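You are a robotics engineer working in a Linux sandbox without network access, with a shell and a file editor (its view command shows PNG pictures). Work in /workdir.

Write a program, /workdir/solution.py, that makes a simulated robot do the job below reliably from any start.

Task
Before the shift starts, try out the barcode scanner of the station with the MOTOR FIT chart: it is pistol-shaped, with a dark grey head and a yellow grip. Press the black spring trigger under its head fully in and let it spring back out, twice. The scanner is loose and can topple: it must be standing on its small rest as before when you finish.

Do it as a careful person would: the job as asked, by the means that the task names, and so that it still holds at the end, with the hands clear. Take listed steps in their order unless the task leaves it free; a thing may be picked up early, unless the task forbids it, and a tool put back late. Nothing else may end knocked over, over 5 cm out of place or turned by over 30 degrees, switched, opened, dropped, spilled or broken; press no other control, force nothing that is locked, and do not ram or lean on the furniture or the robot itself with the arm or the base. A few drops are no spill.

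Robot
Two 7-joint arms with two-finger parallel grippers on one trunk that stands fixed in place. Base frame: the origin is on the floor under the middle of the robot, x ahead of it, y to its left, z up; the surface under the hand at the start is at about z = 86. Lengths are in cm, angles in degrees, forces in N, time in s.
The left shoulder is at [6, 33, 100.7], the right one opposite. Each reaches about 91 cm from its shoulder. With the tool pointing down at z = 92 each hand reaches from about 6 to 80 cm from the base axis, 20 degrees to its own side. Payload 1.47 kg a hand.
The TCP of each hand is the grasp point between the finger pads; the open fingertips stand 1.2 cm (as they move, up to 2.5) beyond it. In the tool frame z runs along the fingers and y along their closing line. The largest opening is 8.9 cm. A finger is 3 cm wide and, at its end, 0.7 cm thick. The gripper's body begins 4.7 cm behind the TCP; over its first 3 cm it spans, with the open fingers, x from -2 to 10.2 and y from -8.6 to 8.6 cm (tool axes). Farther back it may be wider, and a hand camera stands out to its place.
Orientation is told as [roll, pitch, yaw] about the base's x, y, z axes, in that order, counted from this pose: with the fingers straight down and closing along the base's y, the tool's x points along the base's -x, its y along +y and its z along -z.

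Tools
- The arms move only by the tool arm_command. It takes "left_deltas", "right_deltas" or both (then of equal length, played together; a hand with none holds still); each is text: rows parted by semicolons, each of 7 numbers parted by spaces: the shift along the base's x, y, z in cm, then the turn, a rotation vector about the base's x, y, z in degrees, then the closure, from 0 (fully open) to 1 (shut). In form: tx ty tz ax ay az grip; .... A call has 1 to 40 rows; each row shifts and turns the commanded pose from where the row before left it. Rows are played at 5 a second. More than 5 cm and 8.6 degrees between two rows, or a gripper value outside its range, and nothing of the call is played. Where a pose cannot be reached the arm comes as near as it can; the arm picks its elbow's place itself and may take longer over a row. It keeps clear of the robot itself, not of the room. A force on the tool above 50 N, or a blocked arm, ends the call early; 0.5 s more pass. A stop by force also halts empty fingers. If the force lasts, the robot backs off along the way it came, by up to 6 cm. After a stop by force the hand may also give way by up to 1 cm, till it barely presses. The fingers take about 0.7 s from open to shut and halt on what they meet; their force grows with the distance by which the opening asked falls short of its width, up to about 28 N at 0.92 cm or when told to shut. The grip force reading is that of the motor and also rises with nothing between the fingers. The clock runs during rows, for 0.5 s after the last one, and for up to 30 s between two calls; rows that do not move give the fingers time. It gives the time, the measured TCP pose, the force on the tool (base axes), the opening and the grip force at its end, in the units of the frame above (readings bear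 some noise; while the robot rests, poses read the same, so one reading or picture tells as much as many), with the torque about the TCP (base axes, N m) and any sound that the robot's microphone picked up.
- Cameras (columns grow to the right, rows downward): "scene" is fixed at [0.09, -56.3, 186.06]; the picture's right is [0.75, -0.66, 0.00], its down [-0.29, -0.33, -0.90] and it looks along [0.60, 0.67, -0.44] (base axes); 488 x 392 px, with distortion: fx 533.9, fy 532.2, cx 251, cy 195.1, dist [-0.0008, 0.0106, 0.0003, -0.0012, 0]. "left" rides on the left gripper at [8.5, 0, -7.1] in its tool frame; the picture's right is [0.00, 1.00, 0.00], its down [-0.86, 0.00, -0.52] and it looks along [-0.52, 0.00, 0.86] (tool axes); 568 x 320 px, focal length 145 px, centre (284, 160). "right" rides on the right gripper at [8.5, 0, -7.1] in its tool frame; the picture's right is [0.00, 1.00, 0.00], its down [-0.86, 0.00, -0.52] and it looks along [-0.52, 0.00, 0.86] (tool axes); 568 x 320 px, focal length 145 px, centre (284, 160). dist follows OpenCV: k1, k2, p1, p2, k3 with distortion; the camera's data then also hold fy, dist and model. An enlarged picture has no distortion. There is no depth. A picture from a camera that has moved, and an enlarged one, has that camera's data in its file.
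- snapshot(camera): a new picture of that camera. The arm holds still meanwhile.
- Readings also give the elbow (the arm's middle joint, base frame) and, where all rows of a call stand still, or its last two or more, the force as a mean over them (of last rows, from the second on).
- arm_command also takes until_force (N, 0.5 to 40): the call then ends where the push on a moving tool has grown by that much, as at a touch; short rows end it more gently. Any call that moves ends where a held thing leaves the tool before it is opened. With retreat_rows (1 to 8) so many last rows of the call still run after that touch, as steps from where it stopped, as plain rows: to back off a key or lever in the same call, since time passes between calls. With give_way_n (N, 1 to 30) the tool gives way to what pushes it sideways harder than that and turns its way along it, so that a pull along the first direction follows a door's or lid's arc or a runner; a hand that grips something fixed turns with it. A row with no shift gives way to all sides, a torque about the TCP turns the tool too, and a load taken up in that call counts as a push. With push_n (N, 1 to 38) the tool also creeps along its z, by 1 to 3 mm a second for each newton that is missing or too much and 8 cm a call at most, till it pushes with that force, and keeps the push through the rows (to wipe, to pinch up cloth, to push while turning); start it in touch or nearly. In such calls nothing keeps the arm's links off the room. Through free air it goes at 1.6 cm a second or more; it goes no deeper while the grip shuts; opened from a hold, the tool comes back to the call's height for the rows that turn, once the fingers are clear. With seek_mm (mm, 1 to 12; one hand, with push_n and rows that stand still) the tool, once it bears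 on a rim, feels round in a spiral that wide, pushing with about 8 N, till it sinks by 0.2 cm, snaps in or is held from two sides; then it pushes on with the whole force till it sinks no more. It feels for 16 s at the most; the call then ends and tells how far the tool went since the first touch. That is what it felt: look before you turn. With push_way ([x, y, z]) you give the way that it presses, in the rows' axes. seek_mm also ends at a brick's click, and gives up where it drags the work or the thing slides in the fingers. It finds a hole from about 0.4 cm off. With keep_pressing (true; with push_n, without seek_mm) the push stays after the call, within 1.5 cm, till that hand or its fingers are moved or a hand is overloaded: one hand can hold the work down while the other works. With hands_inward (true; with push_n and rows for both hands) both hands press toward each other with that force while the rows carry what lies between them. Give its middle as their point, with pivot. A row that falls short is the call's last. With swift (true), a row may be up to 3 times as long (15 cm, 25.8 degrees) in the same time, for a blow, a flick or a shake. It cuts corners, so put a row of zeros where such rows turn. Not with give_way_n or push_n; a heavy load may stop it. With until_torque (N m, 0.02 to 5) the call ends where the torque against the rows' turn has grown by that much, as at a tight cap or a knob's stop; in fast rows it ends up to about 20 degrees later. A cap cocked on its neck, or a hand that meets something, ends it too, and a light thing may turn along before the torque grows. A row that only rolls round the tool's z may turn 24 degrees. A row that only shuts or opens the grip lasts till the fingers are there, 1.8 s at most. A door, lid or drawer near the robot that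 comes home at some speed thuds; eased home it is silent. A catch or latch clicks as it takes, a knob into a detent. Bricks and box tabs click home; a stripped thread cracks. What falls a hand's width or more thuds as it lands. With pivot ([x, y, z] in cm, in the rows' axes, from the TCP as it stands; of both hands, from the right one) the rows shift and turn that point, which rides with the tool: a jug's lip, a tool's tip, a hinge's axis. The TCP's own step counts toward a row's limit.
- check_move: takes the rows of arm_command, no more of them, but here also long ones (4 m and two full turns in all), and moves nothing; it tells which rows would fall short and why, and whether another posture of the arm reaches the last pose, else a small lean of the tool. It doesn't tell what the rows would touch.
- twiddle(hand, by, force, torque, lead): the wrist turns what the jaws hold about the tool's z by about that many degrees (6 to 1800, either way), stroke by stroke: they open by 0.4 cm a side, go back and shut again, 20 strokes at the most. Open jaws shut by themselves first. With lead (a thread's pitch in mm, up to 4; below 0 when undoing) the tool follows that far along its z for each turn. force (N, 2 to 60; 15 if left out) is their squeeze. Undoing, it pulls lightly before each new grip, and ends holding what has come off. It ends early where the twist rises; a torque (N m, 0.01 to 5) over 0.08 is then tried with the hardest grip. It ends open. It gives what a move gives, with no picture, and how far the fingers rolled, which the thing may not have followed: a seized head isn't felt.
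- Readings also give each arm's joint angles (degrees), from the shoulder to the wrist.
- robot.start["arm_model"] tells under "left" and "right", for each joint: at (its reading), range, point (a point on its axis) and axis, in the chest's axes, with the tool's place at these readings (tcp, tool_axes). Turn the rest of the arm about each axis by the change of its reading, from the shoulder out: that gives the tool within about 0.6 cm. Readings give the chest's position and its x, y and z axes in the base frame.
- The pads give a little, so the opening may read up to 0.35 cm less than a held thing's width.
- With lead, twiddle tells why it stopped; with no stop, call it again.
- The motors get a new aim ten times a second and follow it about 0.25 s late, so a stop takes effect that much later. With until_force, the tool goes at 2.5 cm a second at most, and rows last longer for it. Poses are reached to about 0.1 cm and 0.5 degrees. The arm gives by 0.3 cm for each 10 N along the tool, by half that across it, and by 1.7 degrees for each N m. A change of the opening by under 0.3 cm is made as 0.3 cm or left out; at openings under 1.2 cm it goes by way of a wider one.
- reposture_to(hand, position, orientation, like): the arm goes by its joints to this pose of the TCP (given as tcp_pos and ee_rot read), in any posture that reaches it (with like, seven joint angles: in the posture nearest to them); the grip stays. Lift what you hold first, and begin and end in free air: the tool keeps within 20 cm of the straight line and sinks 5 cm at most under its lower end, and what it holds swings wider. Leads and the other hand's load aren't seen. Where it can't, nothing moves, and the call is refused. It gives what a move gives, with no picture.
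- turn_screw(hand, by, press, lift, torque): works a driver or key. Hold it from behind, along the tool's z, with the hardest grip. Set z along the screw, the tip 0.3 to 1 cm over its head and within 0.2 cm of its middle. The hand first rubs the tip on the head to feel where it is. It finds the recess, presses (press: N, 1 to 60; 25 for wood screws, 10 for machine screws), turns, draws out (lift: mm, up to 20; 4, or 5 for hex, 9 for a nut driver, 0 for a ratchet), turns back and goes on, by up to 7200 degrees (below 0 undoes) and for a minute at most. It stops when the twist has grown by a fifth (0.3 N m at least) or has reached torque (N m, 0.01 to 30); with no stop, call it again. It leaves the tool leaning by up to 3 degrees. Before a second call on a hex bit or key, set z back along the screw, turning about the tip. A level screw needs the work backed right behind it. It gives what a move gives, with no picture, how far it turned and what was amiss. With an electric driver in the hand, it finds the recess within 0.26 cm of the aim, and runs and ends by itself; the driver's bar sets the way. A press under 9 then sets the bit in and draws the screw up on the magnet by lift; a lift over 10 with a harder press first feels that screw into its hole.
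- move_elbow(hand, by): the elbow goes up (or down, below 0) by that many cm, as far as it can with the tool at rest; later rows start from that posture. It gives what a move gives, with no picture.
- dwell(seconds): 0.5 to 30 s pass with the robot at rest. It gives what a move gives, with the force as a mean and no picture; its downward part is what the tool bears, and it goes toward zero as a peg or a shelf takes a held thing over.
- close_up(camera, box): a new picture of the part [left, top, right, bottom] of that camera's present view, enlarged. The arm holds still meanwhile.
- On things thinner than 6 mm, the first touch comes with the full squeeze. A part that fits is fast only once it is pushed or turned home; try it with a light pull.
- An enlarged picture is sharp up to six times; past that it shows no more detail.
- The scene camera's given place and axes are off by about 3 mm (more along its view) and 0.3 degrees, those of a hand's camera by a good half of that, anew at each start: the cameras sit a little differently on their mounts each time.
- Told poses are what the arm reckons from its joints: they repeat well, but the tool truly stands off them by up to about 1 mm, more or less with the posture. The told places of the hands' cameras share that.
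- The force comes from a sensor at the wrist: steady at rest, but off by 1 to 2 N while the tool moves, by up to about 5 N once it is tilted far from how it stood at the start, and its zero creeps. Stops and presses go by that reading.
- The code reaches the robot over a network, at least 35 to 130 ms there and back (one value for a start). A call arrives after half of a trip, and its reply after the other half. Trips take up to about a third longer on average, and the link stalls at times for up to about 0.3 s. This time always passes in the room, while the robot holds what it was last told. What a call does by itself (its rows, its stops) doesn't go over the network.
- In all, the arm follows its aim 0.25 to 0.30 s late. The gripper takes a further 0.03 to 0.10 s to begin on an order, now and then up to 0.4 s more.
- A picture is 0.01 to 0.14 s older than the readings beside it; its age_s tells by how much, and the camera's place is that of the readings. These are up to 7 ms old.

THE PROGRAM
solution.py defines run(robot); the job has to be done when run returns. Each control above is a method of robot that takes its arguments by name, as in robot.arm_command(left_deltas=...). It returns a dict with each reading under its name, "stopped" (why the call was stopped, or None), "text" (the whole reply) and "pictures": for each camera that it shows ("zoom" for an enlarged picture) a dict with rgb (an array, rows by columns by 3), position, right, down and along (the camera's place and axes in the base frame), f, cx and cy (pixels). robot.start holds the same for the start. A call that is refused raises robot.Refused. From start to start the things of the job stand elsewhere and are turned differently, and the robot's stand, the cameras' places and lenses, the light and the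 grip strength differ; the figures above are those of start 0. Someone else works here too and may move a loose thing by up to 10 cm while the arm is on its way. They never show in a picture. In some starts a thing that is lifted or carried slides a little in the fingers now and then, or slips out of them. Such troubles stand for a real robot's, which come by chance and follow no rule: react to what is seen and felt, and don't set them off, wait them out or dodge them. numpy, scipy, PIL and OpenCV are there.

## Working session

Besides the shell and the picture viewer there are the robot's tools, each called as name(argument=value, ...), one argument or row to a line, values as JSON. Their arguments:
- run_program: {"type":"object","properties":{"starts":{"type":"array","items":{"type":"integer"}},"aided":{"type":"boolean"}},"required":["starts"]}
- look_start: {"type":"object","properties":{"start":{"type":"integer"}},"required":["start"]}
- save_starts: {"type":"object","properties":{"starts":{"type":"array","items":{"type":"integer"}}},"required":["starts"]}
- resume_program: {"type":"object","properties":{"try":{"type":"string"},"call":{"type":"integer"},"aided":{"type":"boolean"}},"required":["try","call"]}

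Start 0 reads:
time: 0.0
left_tcp_pos: [32.73, 33.08, 122.95]
left_ee_rot: [-0.3, 0.0, 0.0]
left_wrist_force: [0.0, 0.0, 0.0]
left_ft_torque: [0.0, 0.0, 0.0]
left_width: 8.88
left_grip_force: 0.1
left_joint angles: [87.0, -51.4, -32.7, 96.9, -30.9, 125.0, -133.8]
left_elbow: [7.82, 53.3, 122.39]
right_tcp_pos: [32.7, -33.04, 122.95]
right_ee_rot: [0.0, 0.0, 0.0]
right_wrist_force: [0.0, 0.0, 0.0]
right_ft_torque: [0.0, 0.0, 0.0]
right_width: 8.88
right_grip_force: 0.0
right_joint angles: [60.4, -40.2, -28.5, 99.1, -20.1, 116.0, -151.2]
right_elbow: [0.61, -47.6, 126.1]
chest position: [0.0, 0.0, 100.7]
chest axes: [[1.0, 0.0, 0.0], [0.0, 1.0, 0.0], [0.0, 0.0, 1.0]]
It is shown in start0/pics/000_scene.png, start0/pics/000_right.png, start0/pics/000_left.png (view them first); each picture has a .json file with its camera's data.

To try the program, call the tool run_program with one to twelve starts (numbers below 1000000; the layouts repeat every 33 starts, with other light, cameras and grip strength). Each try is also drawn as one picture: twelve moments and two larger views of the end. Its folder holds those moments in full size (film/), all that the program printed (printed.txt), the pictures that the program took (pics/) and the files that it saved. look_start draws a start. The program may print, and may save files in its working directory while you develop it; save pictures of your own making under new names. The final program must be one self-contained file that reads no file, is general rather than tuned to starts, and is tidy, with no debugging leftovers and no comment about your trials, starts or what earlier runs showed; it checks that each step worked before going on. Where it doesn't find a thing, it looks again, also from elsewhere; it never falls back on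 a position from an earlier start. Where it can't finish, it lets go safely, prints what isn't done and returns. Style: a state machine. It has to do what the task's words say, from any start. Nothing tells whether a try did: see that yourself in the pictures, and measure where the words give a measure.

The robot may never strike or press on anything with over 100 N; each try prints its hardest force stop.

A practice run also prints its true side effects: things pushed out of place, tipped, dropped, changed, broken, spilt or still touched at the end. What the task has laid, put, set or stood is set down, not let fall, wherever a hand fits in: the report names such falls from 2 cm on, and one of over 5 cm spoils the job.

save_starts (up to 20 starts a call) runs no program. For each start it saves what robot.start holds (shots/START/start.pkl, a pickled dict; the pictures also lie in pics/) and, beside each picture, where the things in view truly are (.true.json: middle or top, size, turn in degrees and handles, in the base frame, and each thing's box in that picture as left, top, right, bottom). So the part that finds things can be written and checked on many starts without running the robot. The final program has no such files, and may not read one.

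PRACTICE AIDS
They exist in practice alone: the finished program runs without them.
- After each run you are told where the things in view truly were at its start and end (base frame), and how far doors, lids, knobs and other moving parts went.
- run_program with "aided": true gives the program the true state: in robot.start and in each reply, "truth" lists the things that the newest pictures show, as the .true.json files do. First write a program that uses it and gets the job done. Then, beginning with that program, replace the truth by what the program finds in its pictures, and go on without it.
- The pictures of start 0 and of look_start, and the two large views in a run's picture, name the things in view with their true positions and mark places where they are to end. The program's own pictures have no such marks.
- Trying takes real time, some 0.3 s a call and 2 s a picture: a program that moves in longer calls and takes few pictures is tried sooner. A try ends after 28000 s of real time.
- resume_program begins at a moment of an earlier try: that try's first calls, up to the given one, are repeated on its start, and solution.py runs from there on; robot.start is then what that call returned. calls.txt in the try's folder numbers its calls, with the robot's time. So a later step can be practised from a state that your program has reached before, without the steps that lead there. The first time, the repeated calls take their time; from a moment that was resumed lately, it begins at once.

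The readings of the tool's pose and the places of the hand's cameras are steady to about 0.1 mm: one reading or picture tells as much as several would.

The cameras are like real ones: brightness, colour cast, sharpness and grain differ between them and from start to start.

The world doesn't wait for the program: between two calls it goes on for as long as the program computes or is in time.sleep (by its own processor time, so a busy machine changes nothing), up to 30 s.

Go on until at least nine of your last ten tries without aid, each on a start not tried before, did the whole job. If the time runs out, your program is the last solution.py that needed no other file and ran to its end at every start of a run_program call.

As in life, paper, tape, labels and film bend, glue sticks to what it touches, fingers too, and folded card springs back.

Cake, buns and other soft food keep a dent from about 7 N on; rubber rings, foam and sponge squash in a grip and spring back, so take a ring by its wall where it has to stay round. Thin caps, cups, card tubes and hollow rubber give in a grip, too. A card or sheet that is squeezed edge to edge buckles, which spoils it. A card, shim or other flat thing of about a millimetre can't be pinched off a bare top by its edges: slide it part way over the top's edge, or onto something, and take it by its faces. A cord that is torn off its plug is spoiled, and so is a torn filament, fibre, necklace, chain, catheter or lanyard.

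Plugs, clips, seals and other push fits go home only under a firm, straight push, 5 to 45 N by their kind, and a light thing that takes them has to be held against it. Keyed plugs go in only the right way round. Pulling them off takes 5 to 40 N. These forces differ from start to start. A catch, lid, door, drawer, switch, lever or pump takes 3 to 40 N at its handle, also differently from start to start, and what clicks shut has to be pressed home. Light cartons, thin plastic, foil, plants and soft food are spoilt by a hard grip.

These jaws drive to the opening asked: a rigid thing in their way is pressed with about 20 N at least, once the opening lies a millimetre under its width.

```bash
cd /workdir; ls -laR . | head -50; cat start0/pics/*.json; nproc; python3 -V; python3 -c "import numpy, scipy, cv2, PIL; print(numpy.__version__, scipy.__version__, cv2.__version__, PIL.__version__)"
```

```text
.:
total 16
drwxr-xr-x  4 agent agent 4096 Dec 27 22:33 .
drwxr-xr-x 22 root  root  4096 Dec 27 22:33 ..
drwxr-xr-x  2 agent agent 4096 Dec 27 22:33 pics
drwxr-xr-x  3 agent agent 4096 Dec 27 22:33 start0

./pics:
total 8
drwxr-xr-x 2 agent agent 4096 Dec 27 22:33 .
drwxr-xr-x 4 agent agent 4096 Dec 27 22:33 ..

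./start0:
total 12
drwxr-xr-x 3 agent agent 4096 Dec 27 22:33 .
drwxr-xr-x 4 agent agent 4096 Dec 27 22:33 ..
drwxr-xr-x 2 agent agent 4096 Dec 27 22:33 pics

./start0/pics:
total 900
drwxr-xr-x 2 agent agent   4096 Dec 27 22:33 .
drwxr-xr-x 3 agent agent   4096 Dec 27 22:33 ..
-rw-r--r-- 1 agent agent    194 Jan  1  1970 000_left.json
-rw-r--r-- 1 agent agent 285212 Jan  1  1970 000_left.png
-rw-r--r-- 1 agent agent    195 Jan  1  1970 000_right.json
-rw-r--r-- 1 agent agent 279062 Jan  1  1970 000_right.png
-rw-r--r-- 1 agent agent    273 Jan  1  1970 000_scene.json
-rw-r--r-- 1 agent agent 328789 Jan  1  1970 000_scene.png
{"position": [24.23, 33.06, 129.94], "right": [-0.0007, 1.0, -0.0066], "down": [0.8559, 0.004, 0.5172], "along": [0.5172, -0.0053, -0.8559], "f": 144.7, "cx": 284.0, "cy": 160.0, "age_s": 0.038}{"position": [24.15, -32.96, 130.07], "right": [0.0008, 1.0, -0.0011], "down": [0.8554, -0.0001, 0.5181], "along": [0.5181, -0.0015, -0.8554], "f": 144.7, "cx": 284.0, "cy": 160.0, "age_s": 0.03}{"position": [0.09, -56.3, 186.06], "right": [0.7494, -0.6621, 0.0], "down": [-0.2894, -0.3276, -0.8994], "along": [0.5955, 0.674, -0.4371], "f": 533.9, "cx": 251.0, "cy": 195.1, "fy": 532.2, "dist": [-0.0008, 0.0106, 0.0003, -0.0012, 0], "model": "radial", "age_s": 0.034}2
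Python 3.13.15
2.3.5 1.16.1 4.12.0 12.3.0
```

View /workdir/start0/pics/000_scene.png

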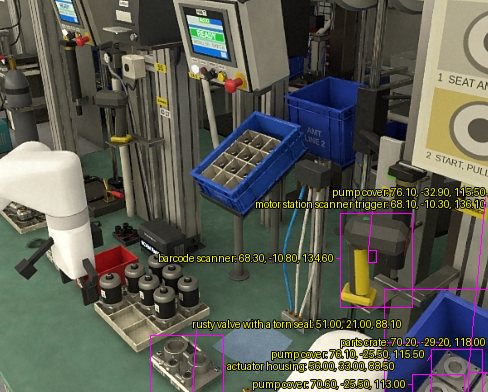

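View /workdir/start0/pics/000_right.png

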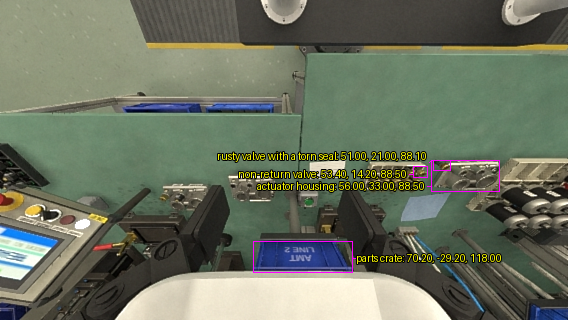

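View /workdir/start0/pics/000_left.png

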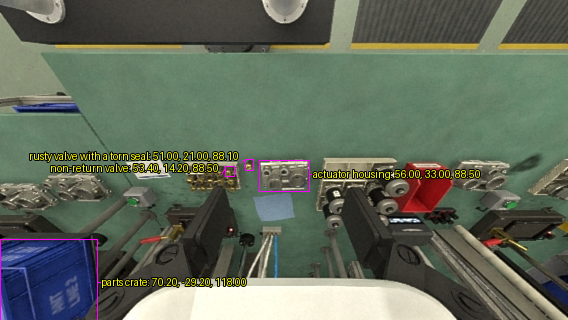

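save_starts(
  starts=[0,1,2,3,4,5,6,7,8,9,10,11,12,13,14,15,16,17,18,19],
)

```text
shots/0: start.pkl, pics/000_scene.true.json, pics/000_right.true.json, pics/000_left.true.json
shots/1: start.pkl, pics/000_scene.true.json, pics/000_right.true.json, pics/000_left.true.json
shots/2: start.pkl, pics/000_scene.true.json, pics/000_right.true.json, pics/000_left.true.json
shots/3: start.pkl, pics/000_scene.true.json, pics/000_right.true.json, pics/000_left.true.json
shots/4: start.pkl, pics/000_scene.true.json, pics/000_right.true.json, pics/000_left.true.json
shots/5: start.pkl, pics/000_scene.true.json, pics/000_right.true.json, pics/000_left.true.json
shots/6: start.pkl, pics/000_scene.true.json, pics/000_right.true.json, pics/000_left.true.json
shots/7: start.pkl, pics/000_scene.true.json, pics/000_right.true.json, pics/000_left.true.json
shots/8: start.pkl, pics/000_scene.true.json, pics/000_right.true.json, pics/000_left.true.json
shots/9: start.pkl, pics/000_scene.true.json, pics/000_right.true.json, pics/000_left.true.json
shots/10: start.pkl, pics/000_scene.true.json, pics/000_right.true.json, pics/000_left.true.json
shots/11: start.pkl, pics/000_scene.true.json, pics/000_right.true.json, pics/000_left.true.json
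shots/12: start.pkl, pics/000_scene.true.json, pics/000_right.true.json, pics/000_left.true.json
shots/13: start.pkl, pics/000_scene.true.json, pics/000_right.true.json, pics/000_left.true.json
shots/14: start.pkl, pics/000_scene.true.json, pics/000_right.true.json, pics/000_left.true.json
shots/15: start.pkl, pics/000_scene.true.json, pics/000_right.true.json, pics/000_left.true.json
shots/16: start.pkl, pics/000_scene.true.json, pics/000_right.true.json, pics/000_left.true.json
shots/17: start.pkl, pics/000_scene.true.json, pics/000_right.true.json, pics/000_left.true.json
shots/18: start.pkl, pics/000_scene.true.json, pics/000_right.true.json, pics/000_left.true.json
shots/19: start.pkl, pics/000_scene.true.json, pics/000_right.true.json, pics/000_left.true.json
```

look_start(
  start=1,
)

```text
time: 0.0
left_tcp_pos: [32.73, 33.03, 122.94]
left_ee_rot: [-0.1, 0.0, 0.0]
left_wrist_force: [0.0, 0.0, 0.0]
left_ft_torque: [0.0, 0.0, 0.0]
left_width: 8.88
left_grip_force: 0.0
left_joint angles: [87.1, -51.3, -32.7, 97.0, -31.0, 125.1, -133.8]
left_elbow: [7.81, 53.18, 122.5]
right_tcp_pos: [32.71, -32.99, 122.95]
right_ee_rot: [0.0, 0.0, 0.0]
right_wrist_force: [0.0, 0.0, 0.0]
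right_ft_torque: [0.0, 0.0, 0.0]
right_width: 8.88
right_grip_force: 0.1
right_joint angles: [60.4, -40.2, -28.5, 99.2, -20.0, 116.0, -151.2]
right_elbow: [0.6, -47.62, 126.08]
chest position: [0.0, -0.01, 100.7]
chest axes: [[1.0, 0.0, 0.0], [0.0, 1.0, 0.0], [0.0, 0.0, 1.0]]
pictures: runs/002_start1/pics/000_scene.png, runs/002_start1/pics/000_right.png, runs/002_start1/pics/000_left.png
```

```bash
cd /workdir; cat shots/0/pics/000_scene.true.json; echo; python3 -c "
import pickle
s=pickle.load(open('shots/0/start.pkl','rb'))
for k,v in s.items():
    if k=='pictures':
        for c,p in v.items(): print(c,{a:(b if a!='rgb' else b.shape) for a,b in p.items()})
    else: print(k,':',v)
"
```

```text
{"time_s": 0.0, "things": [{"name": "motor station scanner trigger", "centre": [68.1, -10.3, 136.1], "handles": [[68.4, -10.9, 136.1]], "moves": "slides", "axis": [-0.42, 0.91, 0.0], "now": -0.0, "shut_open": [0.0, 0.4], "box": [368, 250, 376, 262]}, {"name": "barcode scanner", "centre": [68.3, -10.8, 134.6], "size": [6.2, 10.5, 16.5], "yaw": 25.0, "tilt": 0, "foot_top_z": [126.4, 142.9], "box": [340, 213, 412, 307]}, {"name": "parts crate", "centre": [70.2, -29.2, 118.0], "size": [20.0, 24.0, 13.0], "yaw": -90.0, "tilt": 25, "foot_top_z": [107.0, 129.0], "box": [384, 289, 503, 397]}, {"name": "pump cover", "centre": [70.6, -25.5, 113.0], "size": [7.0, 6.0, 2.4], "yaw": -90.0, "tilt": 25, "foot_top_z": [110.6, 115.3], "box": [412, 374, 464, 397]}, {"name": "rusty valve with a torn seal", "centre": [51.0, 21.0, 88.1], "size": [2.3, 2.0, 4.3], "yaw": -60.0, "tilt": 0, "foot_top_z": [86.0, 90.3], "box": [192, 392, 201, 397]}, {"name": "actuator housing", "centre": [56.0, 33.0, 88.5], "size": [17.0, 11.0, 5.0], "yaw": -88.0, "tilt": 0, "foot_top_z": [86.0, 91.0], "box": [150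, 335, 223, 397]}, {"name": "non-return valve", "centre": [53.4, 14.2, 88.5], "size": [2.3, 2.0, 4.3], "yaw": 17.0, "tilt": 0, "foot_top_z": [86.4, 90.7]}, {"name": "pump cover", "centre": [76.1, -32.9, 115.5], "size": [7.0, 6.0, 2.4], "yaw": -90.0, "tilt": 25, "foot_top_z": [113.2, 117.9], "box": [468, 372, 503, 397]}, {"name": "pump cover", "centre": [76.1, -25.5, 115.5], "size": [7.0, 6.0, 2.4], "yaw": -90.0, "tilt": 25, "foot_top_z": [113.2, 117.9], "box": [431, 349, 482, 395]}]}
stopped : None
text : time: 0.0
left_tcp_pos: [32.73, 33.08, 122.95]
left_ee_rot: [-0.3, 0.0, 0.0]
left_wrist_force: [0.0, 0.0, 0.0]
left_ft_torque: [0.0, 0.0, 0.0]
left_width: 8.88
left_grip_force: 0.1
left_joint angles: [87.0, -51.4, -32.7, 96.9, -30.9, 125.0, -133.8]
left_elbow: [7.82, 53.3, 122.39]
right_tcp_pos: [32.7, -33.04, 122.95]
right_ee_rot: [0.0, 0.0, 0.0]
right_wrist_force: [0.0, 0.0, 0.0]
right_ft_torque: [0.0, 0.0, 0.0]
right_width: 8.88
right_grip_force: 0.0
right_joint angles: [60.4, -40.2, -28.5, 99.1, -20.1, 116.0, -151.2]
right_elbow: [0.61, -47.6, 126.1]
chest position: [0.0, 0.0, 100.7]
chest axes: [[1.0, 0.0, 0.0], [0.0, 1.0, 0.0], [0.0, 0.0, 1.0]]
time : 0.0
left_tcp_pos : [32.73, 33.08, 122.95]
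left_ee_rot : [-0.3, 0.0, 0.0]
left_wrist_force : [0.0, 0.0, 0.0]
left_ft_torque : [0.0, 0.0, 0.0]
left_width : 8.88
left_grip_force : 0.1
left_joint angles : [87.0, -51.4, -32.7, 96.9, -30.9, 125.0, -133.8]
left_elbow : [7.82, 53.3, 122.39]
right_tcp_pos : [32.7, -33.04, 122.95]
right_ee_rot : [0.0, 0.0, 0.0]
right_wrist_force : [0.0, 0.0, 0.0]
right_ft_torque : [0.0, 0.0, 0.0]
right_width : 8.88
right_grip_force : 0.0
right_joint angles : [60.4, -40.2, -28.5, 99.1, -20.1, 116.0, -151.2]
right_elbow : [0.61, -47.6, 126.1]
chest position : [0.0, 0.0, 100.7]
chest axes : [[1.0, 0.0, 0.0], [0.0, 1.0, 0.0], [0.0, 0.0, 1.0]]
scene {'position': array([ 9.0000e-02, -5.6300e+01,  1.8606e+02]), 'right': array([ 0.7494, -0.6621,  0.    ]), 'down': array([-0.2894, -0.3276, -0.8994]), 'along': array([ 0.5955,  0.674 , -0.4371]), 'f': 533.9, 'cx': 251.0, 'cy': 195.1, 'fy': 532.2, 'dist': array([-0.0008,  0.0106,  0.0003, -0.0012,  0.    ]), 'model': 'radial', 'age_s': 0.034, 'rgb': (392, 488, 3)}
right {'position': array([ 24.15, -32.96, 130.07]), 'right': array([ 8.0e-04,  1.0e+00, -1.1e-03]), 'down': array([ 8.554e-01, -1.000e-04,  5.181e-01]), 'along': array([ 0.5181, -0.0015, -0.8554]), 'f': 144.7, 'cx': 284.0, 'cy': 160.0, 'age_s': 0.03, 'rgb': (320, 568, 3)}
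left {'position': array([ 24.23,  33.06, 129.94]), 'right': array([-7.0e-04,  1.0e+00, -6.6e-03]), 'down': array([0.8559, 0.004 , 0.5172]), 'along': array([ 0.5172, -0.0053, -0.8559]), 'f': 144.7, 'cx': 284.0, 'cy': 160.0, 'age_s': 0.038, 'rgb': (320, 568, 3)}
arm_model : {'left': {'at': [87.05, -51.41, -32.71, 96.94, -30.88, 125.04, -133.83], 'range': [[-175.0, 175.0], [-116.0, 118.0], [-175.0, 175.0], [-3.0, 181.0], [-175.0, 175.0], [-95.0, 178.0], [-175.0, 175.0]], 'point': [[6.0, 33.0, 0.0], [6.0, 33.0, 0.0], [4.82, 55.87, 18.27], [7.8, 53.27, 21.73], [27.45, 38.71, 46.92], [27.45, 38.71, 46.92], [32.72, 33.17, 37.25]], 'axis': [[0.0, 0.0, -1.0], [0.9987, 0.0515, 0.0], [0.0403, -0.7806, -0.6237], [0.8229, 0.38, -0.4224], [-0.5675, 0.5869, -0.5775], [0.7209, 0.693, -0.0041], [0.0001, 0.0058, 1.0]], 'slides': [False, False, False, False, False, False, False], 'tcp': [32.72, 33.09, 22.27], 'tool_axes': [[-1.0, -0.0007, 0.0001], [-0.0007, 1.0, -0.0058], [-0.0001, -0.0058, -1.0]]}, 'right': {'at': [60.36, -40.2, -28.49, 99.12, -20.08, 116.03, -151.24], 'range': [[-175.0, 175.0], [-116.0, 118.0], [-175.0, 175.0], [-3.0, 181.0], [-175.0, 175.0], [-95.0, 178.0], [-175.0, 175.0]], 'point': [[6.0, -33.0, 0.0], [6.0, -33.0, 0.0], [-3.35, -49.44, 22.38], [0.57, -47.61, 25.36], [26.02, -36.68, 46.93], [26.02, -36.68, 46.93], [32.69, -33.03, 37.24]], 'axis': [[0.0, 0.0, 1.0], [-0.8692, 0.4945, 0.0], [-0.3192, -0.561, 0.7638], [-0.5838, 0.7513, 0.3079], [0.7877, 0.4322, 0.439], [-0.4808, 0.8769, -0.0006], [0.0005, -0.0004, -1.0]], 'slides': [False, False, False, False, False, False, False], 'tcp': [32.7, -33.03, 22.26], 'tool_axes': [[-1.0, 0.0004, -0.0005], [0.0004, 1.0, -0.0004], [0.0005, -0.0004, -1.0]]}}
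```

```bash
cd /workdir; python3 -c "
import json,pickle
for i in range(20):
    t=json.load(open(f'shots/{i}/pics/000_scene.true.json'))
    s=pickle.load(open(f'shots/{i}/start.pkl','rb'))
    p=s['pictures']['scene']
    print(i,p['position'],p['along'],p['f'],p['rgb'].shape, s['left_tcp_pos'], s['right_tcp_pos'])
    items = t if isinstance(t,list) else t
    for it in (items if isinstance(items,list) else items.get('things',items)):
        if 'scanner' in str(it): print('   ',it)
"
```

```text
0 [ 9.0000e-02 -5.6300e+01  1.8606e+02] [ 0.5955  0.674  -0.4371] 533.9 (392, 488, 3) [32.73, 33.08, 122.95] [32.7, -33.04, 122.95]
    {'name': 'motor station scanner trigger', 'centre': [68.1, -10.3, 136.1], 'handles': [[68.4, -10.9, 136.1]], 'moves': 'slides', 'axis': [-0.42, 0.91, 0.0], 'now': -0.0, 'shut_open': [0.0, 0.4], 'box': [368, 250, 376, 262]}
    {'name': 'barcode scanner', 'centre': [68.3, -10.8, 134.6], 'size': [6.2, 10.5, 16.5], 'yaw': 25.0, 'tilt': 0, 'foot_top_z': [126.4, 142.9], 'box': [340, 213, 412, 307]}
1 [  6.17 -72.98 161.08] [ 0.5922  0.7389 -0.3214] 430.3 (392, 488, 3) [32.73, 33.03, 122.94] [32.71, -32.99, 122.95]
    {'name': 'motor station scanner trigger', 'centre': [64.6, -13.9, 136.1], 'handles': [[65.3, -14.2, 136.1]], 'moves': 'slides', 'axis': [-0.93, 0.36, 0.0], 'now': -0.0, 'shut_open': [0.0, 0.4], 'box': [292, 175, 298, 188]}
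    {'name': 'barcode scanner', 'centre': [65.2, -14.1, 134.6], 'size': [6.2, 10.5, 16.5], 'yaw': 69.0, 'tilt': 0, 'foot_top_z': [126.4, 142.9], 'box': [269, 146, 328, 232]}
2 [ 66.6  -84.9  157.03] [-0.2528  0.9422 -0.2199] 496.5 (392, 488, 3) [32.75, 33.0, 123.01] [32.72, -32.97, 122.94]
    {'name': 'motor station scanner trigger', 'centre': [65.1, -13.9, 136.1], 'handles': [[65.0, -14.6, 136.1]], 'moves': 'slides', 'axis': [0.13, 0.99, 0.0], 'now': -0.0, 'shut_open': [0.0, 0.4], 'box': [364, 226, 375, 239]}
    {'name': 'barcode scanner', 'centre': [65.0, -14.5, 134.6], 'size': [6.2, 10.5, 16.5], 'yaw': -7.0, 'tilt': 0, 'foot_top_z': [126.4, 142.9], 'box': [343, 179, 397, 297]}
3 [ 10.5   64.91 185.64] [ 0.4497 -0.8073 -0.3821] 533.9 (392, 488, 3) [32.75, 33.07, 122.97] [32.65, -33.02, 122.86]
    {'name': 'motor station scanner trigger', 'centre': [63.5, -8.6, 136.1], 'handles': [[63.1, -9.2, 136.1]], 'moves': 'slides', 'axis': [0.55, 0.84, 0.0], 'now': -0.0, 'shut_open': [0.0, 0.4], 'box': [194, 249, 200, 260]}
    {'name': 'barcode scanner', 'centre': [63.2, -9.1, 134.6], 'size': [6.2, 10.5, 16.5], 'yaw': -33.0, 'tilt': 0, 'foot_top_z': [126.4, 142.9], 'box': [168, 214, 229, 305]}
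4 [-16.39 -49.44 168.89] [ 0.7555  0.5969 -0.27  ] 533.9 (392, 488, 3) [32.7, 33.04, 122.87] [32.67, -33.03, 122.9]
    {'name': 'motor station scanner trigger', 'centre': [64.2, -15.2, 136.1], 'handles': [[64.6, -14.6, 136.1]], 'moves': 'slides', 'axis': [-0.52, -0.85, 0.0], 'now': -0.0, 'shut_open': [0.0, 0.4], 'box': [383, 240, 388, 253]}
    {'name': 'barcode scanner', 'centre': [64.5, -14.7, 134.6], 'size': [6.2, 10.5, 16.5], 'yaw': 149.0, 'tilt': 0, 'foot_top_z': [126.4, 142.9], 'box': [359, 200, 419, 299]}
5 [ 14.54  78.12 159.93] [ 0.5027 -0.8073 -0.3091] 434.2 (392, 488, 3) [32.66, 33.04, 122.97] [32.7, -33.03, 122.93]
    {'name': 'motor station scanner trigger', 'centre': [74.0, 5.3, 136.1], 'handles': [[74.6, 5.7, 136.1]], 'moves': 'slides', 'axis': [-0.86, -0.51, 0.0], 'now': -0.0, 'shut_open': [0.0, 0.4], 'box': [191, 162, 198, 174]}
    {'name': 'barcode scanner', 'centre': [74.5, 5.6, 134.6], 'size': [6.2, 10.5, 16.5], 'yaw': 120.0, 'tilt': 0, 'foot_top_z': [126.4, 142.9], 'box': [164, 136, 217, 212]}
6 [-11.34 -51.04 178.11] [ 0.6465  0.5657 -0.5119] 427.3 (392, 488, 3) [32.68, 33.05, 122.96] [32.71, -33.0, 122.88]
    {'name': 'motor station scanner trigger', 'centre': [63.6, -14.0, 136.1], 'handles': [[63.6, -14.7, 136.1]], 'moves': 'slides', 'axis': [-0.07, 1.0, 0.0], 'now': -0.0, 'shut_open': [0.0, 0.4], 'box': [348, 170, 355, 180]}
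    {'name': 'barcode scanner', 'centre': [63.6, -14.6, 134.6], 'size': [6.2, 10.5, 16.5], 'yaw': 4.0, 'tilt': 0, 'foot_top_z': [126.4, 142.9], 'box': [325, 139, 386, 214]}
7 [ 11.49 -75.56 163.13] [ 0.5058  0.7895 -0.3477] 426.2 (392, 488, 3) [32.7, 33.0, 122.91] [32.66, -32.95, 122.93]
    {'name': 'motor station scanner trigger', 'centre': [65.0, -10.2, 136.1], 'handles': [[65.0, -9.5, 136.1]], 'moves': 'slides', 'axis': [0.05, -1.0, 0.0], 'now': -0.0, 'shut_open': [0.0, 0.4], 'box': [293, 170, 297, 181]}
    {'name': 'barcode scanner', 'centre': [65.0, -9.6, 134.6], 'size': [6.2, 10.5, 16.5], 'yaw': -177.0, 'tilt': 0, 'foot_top_z': [126.4, 142.9], 'box': [272, 138, 321, 226]}
8 [-20.32 -45.23 162.52] [ 0.7773  0.5386 -0.3251] 448.8 (392, 488, 3) [32.75, 33.04, 122.97] [32.72, -33.06, 122.97]
    {'name': 'motor station scanner trigger', 'centre': [69.3, -14.6, 136.1], 'handles': [[69.6, -13.9, 136.1]], 'moves': 'slides', 'axis': [-0.36, -0.93, 0.0], 'now': -0.0, 'shut_open': [0.0, 0.4], 'box': [367, 168, 373, 179]}
    {'name': 'barcode scanner', 'centre': [69.5, -14.0, 134.6], 'size': [6.2, 10.5, 16.5], 'yaw': 159.0, 'tilt': 0, 'foot_top_z': [126.4, 142.9], 'box': [344, 137, 394, 223]}
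9 [ 14.14  78.6  155.3 ] [ 0.4553 -0.8545 -0.25  ] 451.6 (392, 488, 3) [32.75, 33.1, 122.97] [32.67, -33.02, 122.96]
    {'name': 'motor station scanner trigger', 'centre': [68.4, 1.7, 136.1], 'handles': [[68.0, 2.3, 136.1]], 'moves': 'slides', 'axis': [0.52, -0.85, 0.0], 'now': -0.0, 'shut_open': [0.0, 0.4], 'box': [195, 168, 202, 179]}
    {'name': 'barcode scanner', 'centre': [68.1, 2.2, 134.6], 'size': [6.2, 10.5, 16.5], 'yaw': -148.0, 'tilt': 0, 'foot_top_z': [126.4, 142.9], 'box': [181, 138, 213, 218]}
10 [  6.18  61.34 186.25] [ 0.5705 -0.7153 -0.4036] 533.9 (392, 488, 3) [32.73, 33.02, 122.94] [32.74, -32.98, 122.93]
    {'name': 'motor station scanner trigger', 'centre': [68.0, 1.0, 136.1], 'handles': [[68.4, 1.5, 136.1]], 'moves': 'slides', 'axis': [-0.57, -0.82, 0.0], 'now': -0.0, 'shut_open': [0.0, 0.4], 'box': [190, 250, 199, 262]}
    {'name': 'barcode scanner', 'centre': [68.3, 1.4, 134.6], 'size': [6.2, 10.5, 16.5], 'yaw': 145.0, 'tilt': 0, 'foot_top_z': [126.4, 142.9], 'box': [158, 217, 221, 305]}
11 [ 29.16  83.79 160.05] [ 0.3042 -0.9459 -0.1129] 533.9 (392, 488, 3) [32.7, 33.0, 122.97] [32.71, -33.03, 122.94]
    {'name': 'motor station scanner trigger', 'centre': [70.8, -9.7, 136.1], 'handles': [[71.1, -9.0, 136.1]], 'moves': 'slides', 'axis': [-0.32, -0.95, 0.0], 'now': -0.0, 'shut_open': [0.0, 0.4], 'box': [190, 255, 198, 268]}
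    {'name': 'barcode scanner', 'centre': [71.0, -9.1, 134.6], 'size': [6.2, 10.5, 16.5], 'yaw': 161.0, 'tilt': 0, 'foot_top_z': [126.4, 142.9], 'box': [163, 224, 216, 312]}
12 [  6.37 104.35 190.01] [ 0.3876 -0.8015 -0.4554] 533.9 (392, 488, 3) [32.72, 33.01, 122.96] [32.69, -32.99, 122.95]
    {'name': 'motor station scanner trigger', 'centre': [69.4, -0.5, 136.1], 'handles': [[69.8, 0.1, 136.1]], 'moves': 'slides', 'axis': [-0.55, -0.83, 0.0], 'now': -0.0, 'shut_open': [0.0, 0.4], 'box': [207, 160, 214, 169]}
    {'name': 'barcode scanner', 'centre': [69.7, 0.0, 134.6], 'size': [6.2, 10.5, 16.5], 'yaw': 147.0, 'tilt': 0, 'foot_top_z': [126.4, 142.9], 'box': [184, 134, 229, 201]}
13 [ -51.64 -113.98  195.08] [ 0.6214  0.6905 -0.3702] 533.9 (392, 488, 3) [32.7, 33.03, 122.96] [32.72, -33.0, 122.93]
    {'name': 'motor station scanner trigger', 'centre': [70.3, -13.7, 136.1], 'handles': [[70.7, -14.3, 136.1]], 'moves': 'slides', 'axis': [-0.55, 0.83, 0.0], 'now': -0.0, 'shut_open': [0.0, 0.4], 'box': [326, 184, 330, 191]}
    {'name': 'barcode scanner', 'centre': [70.6, -14.2, 134.6], 'size': [6.2, 10.5, 16.5], 'yaw': 33.0, 'tilt': 0, 'foot_top_z': [126.4, 142.9], 'box': [313, 164, 349, 217]}
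14 [ 10.63 -73.9  166.99] [ 0.5501  0.7345 -0.3974] 418.7 (392, 488, 3) [32.69, 33.03, 122.97] [32.75, -33.0, 122.97]
    {'name': 'motor station scanner trigger', 'centre': [66.0, -14.3, 136.1], 'handles': [[66.6, -14.7, 136.1]], 'moves': 'slides', 'axis': [-0.84, 0.54, 0.0], 'now': -0.0, 'shut_open': [0.0, 0.4], 'box': [291, 171, 297, 183]}
    {'name': 'barcode scanner', 'centre': [66.5, -14.6, 134.6], 'size': [6.2, 10.5, 16.5], 'yaw': 58.0, 'tilt': 0, 'foot_top_z': [126.4, 142.9], 'box': [270, 142, 325, 223]}
15 [ 72.05 -88.13 155.85] [-0.2418  0.9492 -0.2013] 533.9 (392, 488, 3) [32.75, 33.04, 122.89] [32.72, -32.97, 122.96]
    {'name': 'motor station scanner trigger', 'centre': [74.3, 5.2, 136.1], 'handles': [[74.8, 5.6, 136.1]], 'moves': 'slides', 'axis': [-0.77, -0.64, 0.0], 'now': -0.0, 'shut_open': [0.0, 0.4], 'box': [398, 195, 402, 209]}
    {'name': 'barcode scanner', 'centre': [74.7, 5.6, 134.6], 'size': [6.2, 10.5, 16.5], 'yaw': 130.0, 'tilt': 0, 'foot_top_z': [126.4, 142.9], 'box': [369, 160, 435, 261]}
16 [ 56.86  80.19 177.79] [-0.1132 -0.8689 -0.4819] 453.0 (392, 488, 3) [32.71, 33.04, 122.94] [32.68, -32.95, 122.94]
    {'name': 'motor station scanner trigger', 'centre': [63.5, -8.2, 136.1], 'handles': [[64.2, -8.2, 136.1]], 'moves': 'slides', 'axis': [-1.0, 0.0, 0.0], 'now': -0.0, 'shut_open': [0.0, 0.4], 'box': [161, 169, 168, 179]}
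    {'name': 'barcode scanner', 'centre': [64.1, -8.2, 134.6], 'size': [6.2, 10.5, 16.5], 'yaw': 90.0, 'tilt': 0, 'foot_top_z': [126.4, 142.9], 'box': [132, 140, 189, 217]}
17 [-23.84 -94.22 165.72] [ 0.6127  0.7503 -0.2481] 533.9 (392, 488, 3) [32.75, 33.0, 122.95] [32.76, -33.02, 122.92]
    {'name': 'motor station scanner trigger', 'centre': [65.2, -19.0, 136.1], 'handles': [[65.6, -19.5, 136.1]], 'moves': 'slides', 'axis': [-0.56, 0.83, 0.0], 'now': -0.0, 'shut_open': [0.0, 0.4], 'box': [347, 191, 353, 203]}
    {'name': 'barcode scanner', 'centre': [65.5, -19.5, 134.6], 'size': [6.2, 10.5, 16.5], 'yaw': 34.0, 'tilt': 0, 'foot_top_z': [126.4, 142.9], 'box': [328, 165, 379, 241]}
18 [ 22.46 -80.59 162.48] [ 0.4512  0.8741 -0.1799] 533.9 (392, 488, 3) [32.75, 33.09, 122.91] [32.71, -32.97, 122.92]
    {'name': 'motor station scanner trigger', 'centre': [64.4, -18.1, 136.1], 'handles': [[64.9, -18.6, 136.1]], 'moves': 'slides', 'axis': [-0.71, 0.7, 0.0], 'now': -0.0, 'shut_open': [0.0, 0.4], 'box': [304, 274, 314, 291]}
    {'name': 'barcode scanner', 'centre': [64.8, -18.5, 134.6], 'size': [6.2, 10.5, 16.5], 'yaw': 46.0, 'tilt': 0, 'foot_top_z': [126.4, 142.9], 'box': [275, 233, 353, 350]}
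19 [  -2.82 -100.53  187.98] [ 0.4714  0.7594 -0.4483] 533.9 (392, 488, 3) [32.71, 33.04, 122.94] [32.7, -32.96, 122.91]
    {'name': 'motor station scanner trigger', 'centre': [63.8, -10.3, 136.1], 'handles': [[64.5, -10.4, 136.1]], 'moves': 'slides', 'axis': [-0.99, 0.12, 0.0], 'now': -0.0, 'shut_open': [0.0, 0.4], 'box': [291, 174, 295, 184]}
    {'name': 'barcode scanner', 'centre': [64.4, -10.3, 134.6], 'size': [6.2, 10.5, 16.5], 'yaw': 83.0, 'tilt': 0, 'foot_top_z': [126.4, 142.9], 'box': [270, 146, 320, 222]}
```

save_starts(
  starts=[20,21,22,23,24,25,26,27,28,29,30,31,32],
)

```text
shots/20: start.pkl, pics/000_scene.true.json, pics/000_right.true.json, pics/000_left.true.json
shots/21: start.pkl, pics/000_scene.true.json, pics/000_right.true.json, pics/000_left.true.json
shots/22: start.pkl, pics/000_scene.true.json, pics/000_right.true.json, pics/000_left.true.json
shots/23: start.pkl, pics/000_scene.true.json, pics/000_right.true.json, pics/000_left.true.json
shots/24: start.pkl, pics/000_scene.true.json, pics/000_right.true.json, pics/000_left.true.json
shots/25: start.pkl, pics/000_scene.true.json, pics/000_right.true.json, pics/000_left.true.json
shots/26: start.pkl, pics/000_scene.true.json, pics/000_right.true.json, pics/000_left.true.json
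shots/27: start.pkl, pics/000_scene.true.json, pics/000_right.true.json, pics/000_left.true.json
shots/28: start.pkl, pics/000_scene.true.json, pics/000_right.true.json, pics/000_left.true.json
shots/29: start.pkl, pics/000_scene.true.json, pics/000_right.true.json, pics/000_left.true.json
shots/30: start.pkl, pics/000_scene.true.json, pics/000_right.true.json, pics/000_left.true.json
shots/31: start.pkl, pics/000_scene.true.json, pics/000_right.true.json, pics/000_left.true.json
shots/32: start.pkl, pics/000_scene.true.json, pics/000_right.true.json, pics/000_left.true.json
```

```bash
cd /workdir; mkdir -p dev; cat > dev/mont.py <<'E'
import json,pickle,sys
import numpy as np, cv2
def load(i):
    s=pickle.load(open(f'/workdir/shots/{i}/start.pkl','rb'))
    t=json.load(open(f'/workdir/shots/{i}/pics/000_scene.true.json'))['things']
    return s,t
if __name__=='__main__':
    ims=[]
    for i in range(12):
        s,t=load(i)
        im=s['pictures']['scene']['rgb'].copy()
        cv2.putText(im,str(i),(5,20),0,0.7,(255,0,255),2)
        ims.append(im)
    m=np.vstack([np.hstack(ims[r*4:r*4+4]) for r in range(3)])
    cv2.imwrite('/workdir/dev/m.png',m[...,::-1])
E
python3 dev/mont.py
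```

```text
(no output)
```

View /workdir/dev/m.png

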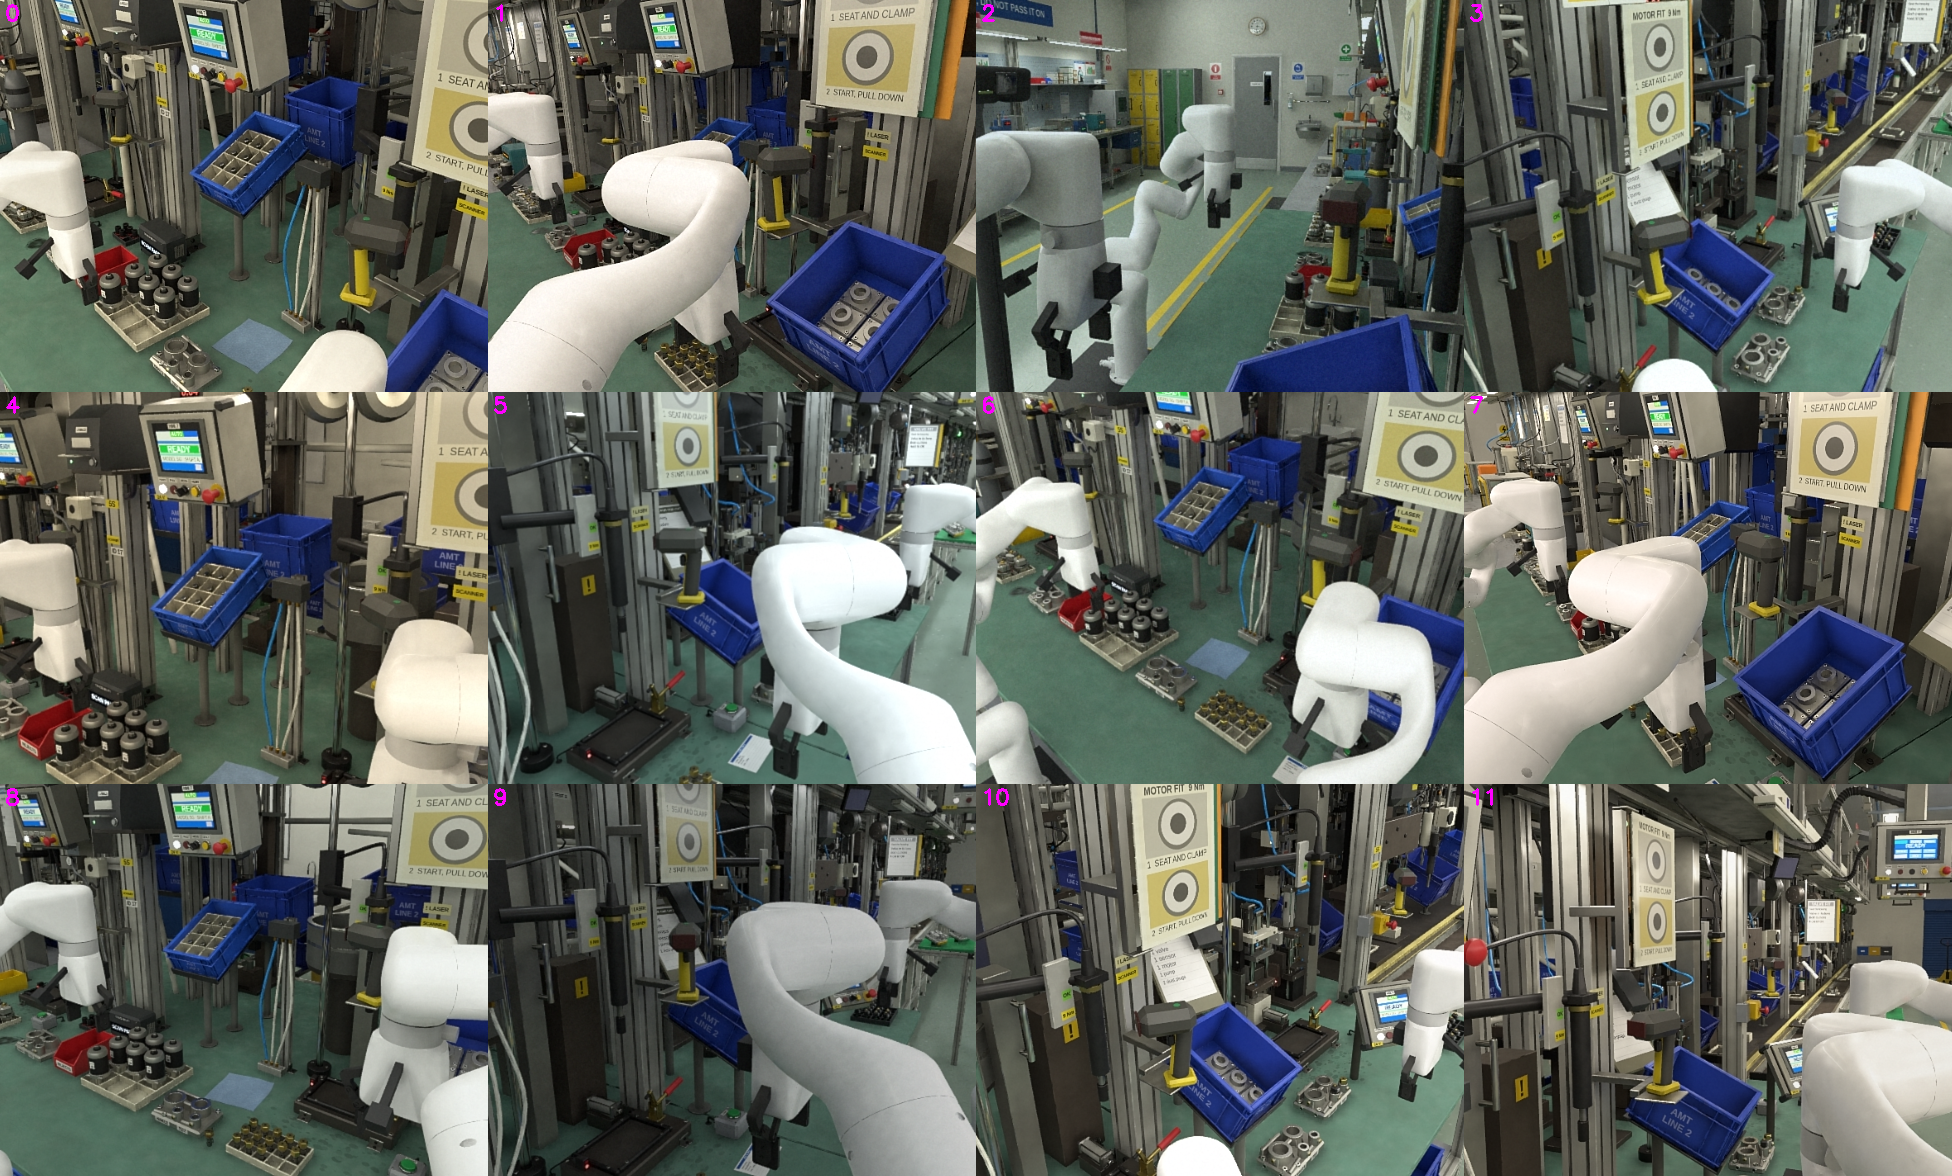

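```bash
cd /workdir; cat > dev/crops.py <<'E'
from mont import *
ims=[]
for i in range(33):
    s,t=load(i)
    sc=[x for x in t if x['name']=='barcode scanner']
    tr=[x for x in t if 'trigger' in x['name']]
    cr=[x for x in t if 'crate' in x['name']]
    im=s['pictures']['scene']['rgb']
    print(i,[(x['centre'],x['yaw'],x['size']) for x in sc],[(x['name'][:5],x['centre'],x['shut_open']) for x in tr],[(x['centre'],x['yaw']) for x in cr], s['pictures']['scene']['position'])
    b=sc[0]['box']; cx=(b[0]+b[2])/2; cy=(b[1]+b[3])/2; h=(b[3]-b[1])*0.75
    k=300/(2*h)
    M=np.array([[k,0,120-k*cx],[0,k,150-k*cy]])
    c=cv2.warpAffine(im,M,(240,300),flags=cv2.INTER_CUBIC)
    cv2.putText(c,f"{i} y{sc[0]['yaw']}",(5,20),0,0.6,(255,0,255),2)
    ims.append(c)
while len(ims)%7: ims.append(np.zeros_like(ims[0]))
m=np.vstack([np.hstack(ims[r*7:r*7+7]) for r in range(len(ims)//7)])
cv2.imwrite('/workdir/dev/m.png',m[...,::-1])
E
cd dev; python3 crops.py
```

```text
0 [([68.3, -10.8, 134.6], 25.0, [6.2, 10.5, 16.5])] [('motor', [68.1, -10.3, 136.1], [0.0, 0.4])] [([70.2, -29.2, 118.0], -90.0)] [ 9.0000e-02 -5.6300e+01  1.8606e+02]
1 [([65.2, -14.1, 134.6], 69.0, [6.2, 10.5, 16.5])] [('motor', [64.6, -13.9, 136.1], [0.0, 0.4])] [([65.2, -34.2, 118.0], -90.0)] [  6.17 -72.98 161.08]
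2 [([65.0, -14.5, 134.6], -7.0, [6.2, 10.5, 16.5])] [('motor', [65.1, -13.9, 136.1], [0.0, 0.4])] [([65.2, -34.2, 118.0], -90.0)] [ 66.6  -84.9  157.03]
3 [([63.2, -9.1, 134.6], -33.0, [6.2, 10.5, 16.5])] [('motor', [63.5, -8.6, 136.1], [0.0, 0.4])] [([65.2, -29.2, 118.0], -90.0)] [ 10.5   64.91 185.64]
4 [([64.5, -14.7, 134.6], 149.0, [6.2, 10.5, 16.5])] [('motor', [64.2, -15.2, 136.1], [0.0, 0.4])] [([65.2, -34.2, 118.0], -90.0)] [-16.39 -49.44 168.89]
5 [([74.5, 5.6, 134.6], 120.0, [6.2, 10.5, 16.5])] [('motor', [74.0, 5.3, 136.1], [0.0, 0.4])] [] [ 14.54  78.12 159.93]
6 [([63.6, -14.6, 134.6], 4.0, [6.2, 10.5, 16.5])] [('motor', [63.6, -14.0, 136.1], [0.0, 0.4])] [([65.2, -34.2, 118.0], -90.0)] [-11.34 -51.04 178.11]
7 [([65.0, -9.6, 134.6], -177.0, [6.2, 10.5, 16.5])] [('motor', [65.0, -10.2, 136.1], [0.0, 0.4])] [([65.2, -29.2, 118.0], -90.0)] [ 11.49 -75.56 163.13]
8 [([69.5, -14.0, 134.6], 159.0, [6.2, 10.5, 16.5])] [('motor', [69.3, -14.6, 136.1], [0.0, 0.4])] [([70.2, -34.2, 118.0], -90.0)] [-20.32 -45.23 162.52]
9 [([68.1, 2.2, 134.6], -148.0, [6.2, 10.5, 16.5])] [('motor', [68.4, 1.7, 136.1], [0.0, 0.4])] [([70.2, -19.2, 118.0], -90.0)] [ 14.14  78.6  155.3 ]
10 [([68.3, 1.4, 134.6], 145.0, [6.2, 10.5, 16.5])] [('motor', [68.0, 1.0, 136.1], [0.0, 0.4])] [([70.2, -19.2, 118.0], -90.0)] [  6.18  61.34 186.25]
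11 [([71.0, -9.1, 134.6], 161.0, [6.2, 10.5, 16.5])] [('motor', [70.8, -9.7, 136.1], [0.0, 0.4])] [([70.2, -29.2, 118.0], -90.0)] [ 29.16  83.79 160.05]
12 [([69.7, 0.0, 134.6], 147.0, [6.2, 10.5, 16.5])] [('motor', [69.4, -0.5, 136.1], [0.0, 0.4])] [([70.2, -19.2, 118.0], -90.0)] [  6.37 104.35 190.01]
13 [([70.6, -14.2, 134.6], 33.0, [6.2, 10.5, 16.5])] [('motor', [70.3, -13.7, 136.1], [0.0, 0.4])] [([70.2, -34.2, 118.0], -90.0)] [ -51.64 -113.98  195.08]
14 [([66.5, -14.6, 134.6], 58.0, [6.2, 10.5, 16.5])] [('motor', [66.0, -14.3, 136.1], [0.0, 0.4])] [([65.2, -34.2, 118.0], -90.0)] [ 10.63 -73.9  166.99]
15 [([74.7, 5.6, 134.6], 130.0, [6.2, 10.5, 16.5])] [('motor', [74.3, 5.2, 136.1], [0.0, 0.4])] [] [ 72.05 -88.13 155.85]
16 [([64.1, -8.2, 134.6], 90.0, [6.2, 10.5, 16.5])] [('motor', [63.5, -8.2, 136.1], [0.0, 0.4])] [([65.2, -29.2, 118.0], -90.0)] [ 56.86  80.19 177.79]
17 [([65.5, -19.5, 134.6], 34.0, [6.2, 10.5, 16.5])] [('motor', [65.2, -19.0, 136.1], [0.0, 0.4])] [([65.2, -39.2, 118.0], -90.0)] [-23.84 -94.22 165.72]
18 [([64.8, -18.5, 134.6], 46.0, [6.2, 10.5, 16.5])] [('motor', [64.4, -18.1, 136.1], [0.0, 0.4])] [([65.2, -39.2, 118.0], -90.0)] [ 22.46 -80.59 162.48]
19 [([64.4, -10.3, 134.6], 83.0, [6.2, 10.5, 16.5])] [('motor', [63.8, -10.3, 136.1], [0.0, 0.4])] [([65.2, -29.2, 118.0], -90.0)] [  -2.82 -100.53  187.98]
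20 [([73.1, 6.1, 134.6], -136.0, [6.2, 10.5, 16.5])] [('motor', [73.5, 5.7, 136.1], [0.0, 0.4])] [] [-15.28 -78.92 208.57]
21 [([68.1, -11.2, 134.6], -24.0, [6.2, 10.5, 16.5])] [('motor', [68.3, -10.7, 136.1], [0.0, 0.4])] [([70.2, -29.2, 118.0], -90.0)] [ 14.27  78.18 158.03]
22 [([65.0, -19.5, 134.6], 49.0, [6.2, 10.5, 16.5])] [('motor', [64.6, -19.1, 136.1], [0.0, 0.4])] [([65.2, -39.2, 118.0], -90.0)] [ 66.57 -85.7  156.47]
23 [([71.1, -9.5, 134.6], 108.0, [6.2, 10.5, 16.5])] [('motor', [70.5, -9.7, 136.1], [0.0, 0.4])] [([70.2, -29.2, 118.0], -90.0)] [  78.45 -120.46  163.31]
24 [([65.2, -18.8, 134.6], 35.0, [6.2, 10.5, 16.5])] [('motor', [64.8, -18.3, 136.1], [0.0, 0.4])] [([65.2, -39.2, 118.0], -90.0)] [ 80.44  81.55 159.13]
25 [([70.1, -9.5, 134.6], -179.0, [6.2, 10.5, 16.5])] [('motor', [70.1, -10.1, 136.1], [0.0, 0.4])] [([70.2, -29.2, 118.0], -90.0)] [-12.15 -98.31 179.62]
26 [([63.3, -15.2, 134.6], 21.0, [6.2, 10.5, 16.5])] [('motor', [63.1, -14.6, 136.1], [0.0, 0.4])] [([65.2, -34.2, 118.0], -90.0)] [-28.16 -85.38 181.79]
27 [([63.1, -19.1, 134.6], 145.0, [6.2, 10.5, 16.5])] [('motor', [62.8, -19.5, 136.1], [0.0, 0.4])] [([65.2, -39.2, 118.0], -90.0)] [ 76.27 -81.5  161.84]
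28 [([66.5, -14.4, 134.6], -4.0, [6.2, 10.5, 16.5])] [('motor', [66.6, -13.8, 136.1], [0.0, 0.4])] [([65.2, -34.2, 118.0], -90.0)] [ -4.42 -64.31 164.32]
29 [([76.0, 3.2, 134.6], 1.0, [6.2, 10.5, 16.5])] [('motor', [76.0, 3.8, 136.1], [0.0, 0.4])] [] [  9.49 -73.44 166.21]
30 [([65.3, -15.6, 134.6], 97.0, [6.2, 10.5, 16.5])] [('motor', [64.7, -15.6, 136.1], [0.0, 0.4])] [([65.2, -34.2, 118.0], -90.0)] [  74.83 -117.81  169.56]
31 [([70.8, -9.4, 134.6], 107.0, [6.2, 10.5, 16.5])] [('motor', [70.2, -9.6, 136.1], [0.0, 0.4])] [([70.2, -29.2, 118.0], -90.0)] [  0.53 102.14 188.71]
32 [([72.0, -0.2, 134.6], 79.0, [6.2, 10.5, 16.5])] [('motor', [71.4, -0.1, 136.1], [0.0, 0.4])] [([70.2, -19.2, 118.0], -90.0)] [ 75.25 -86.09 157.66]
```

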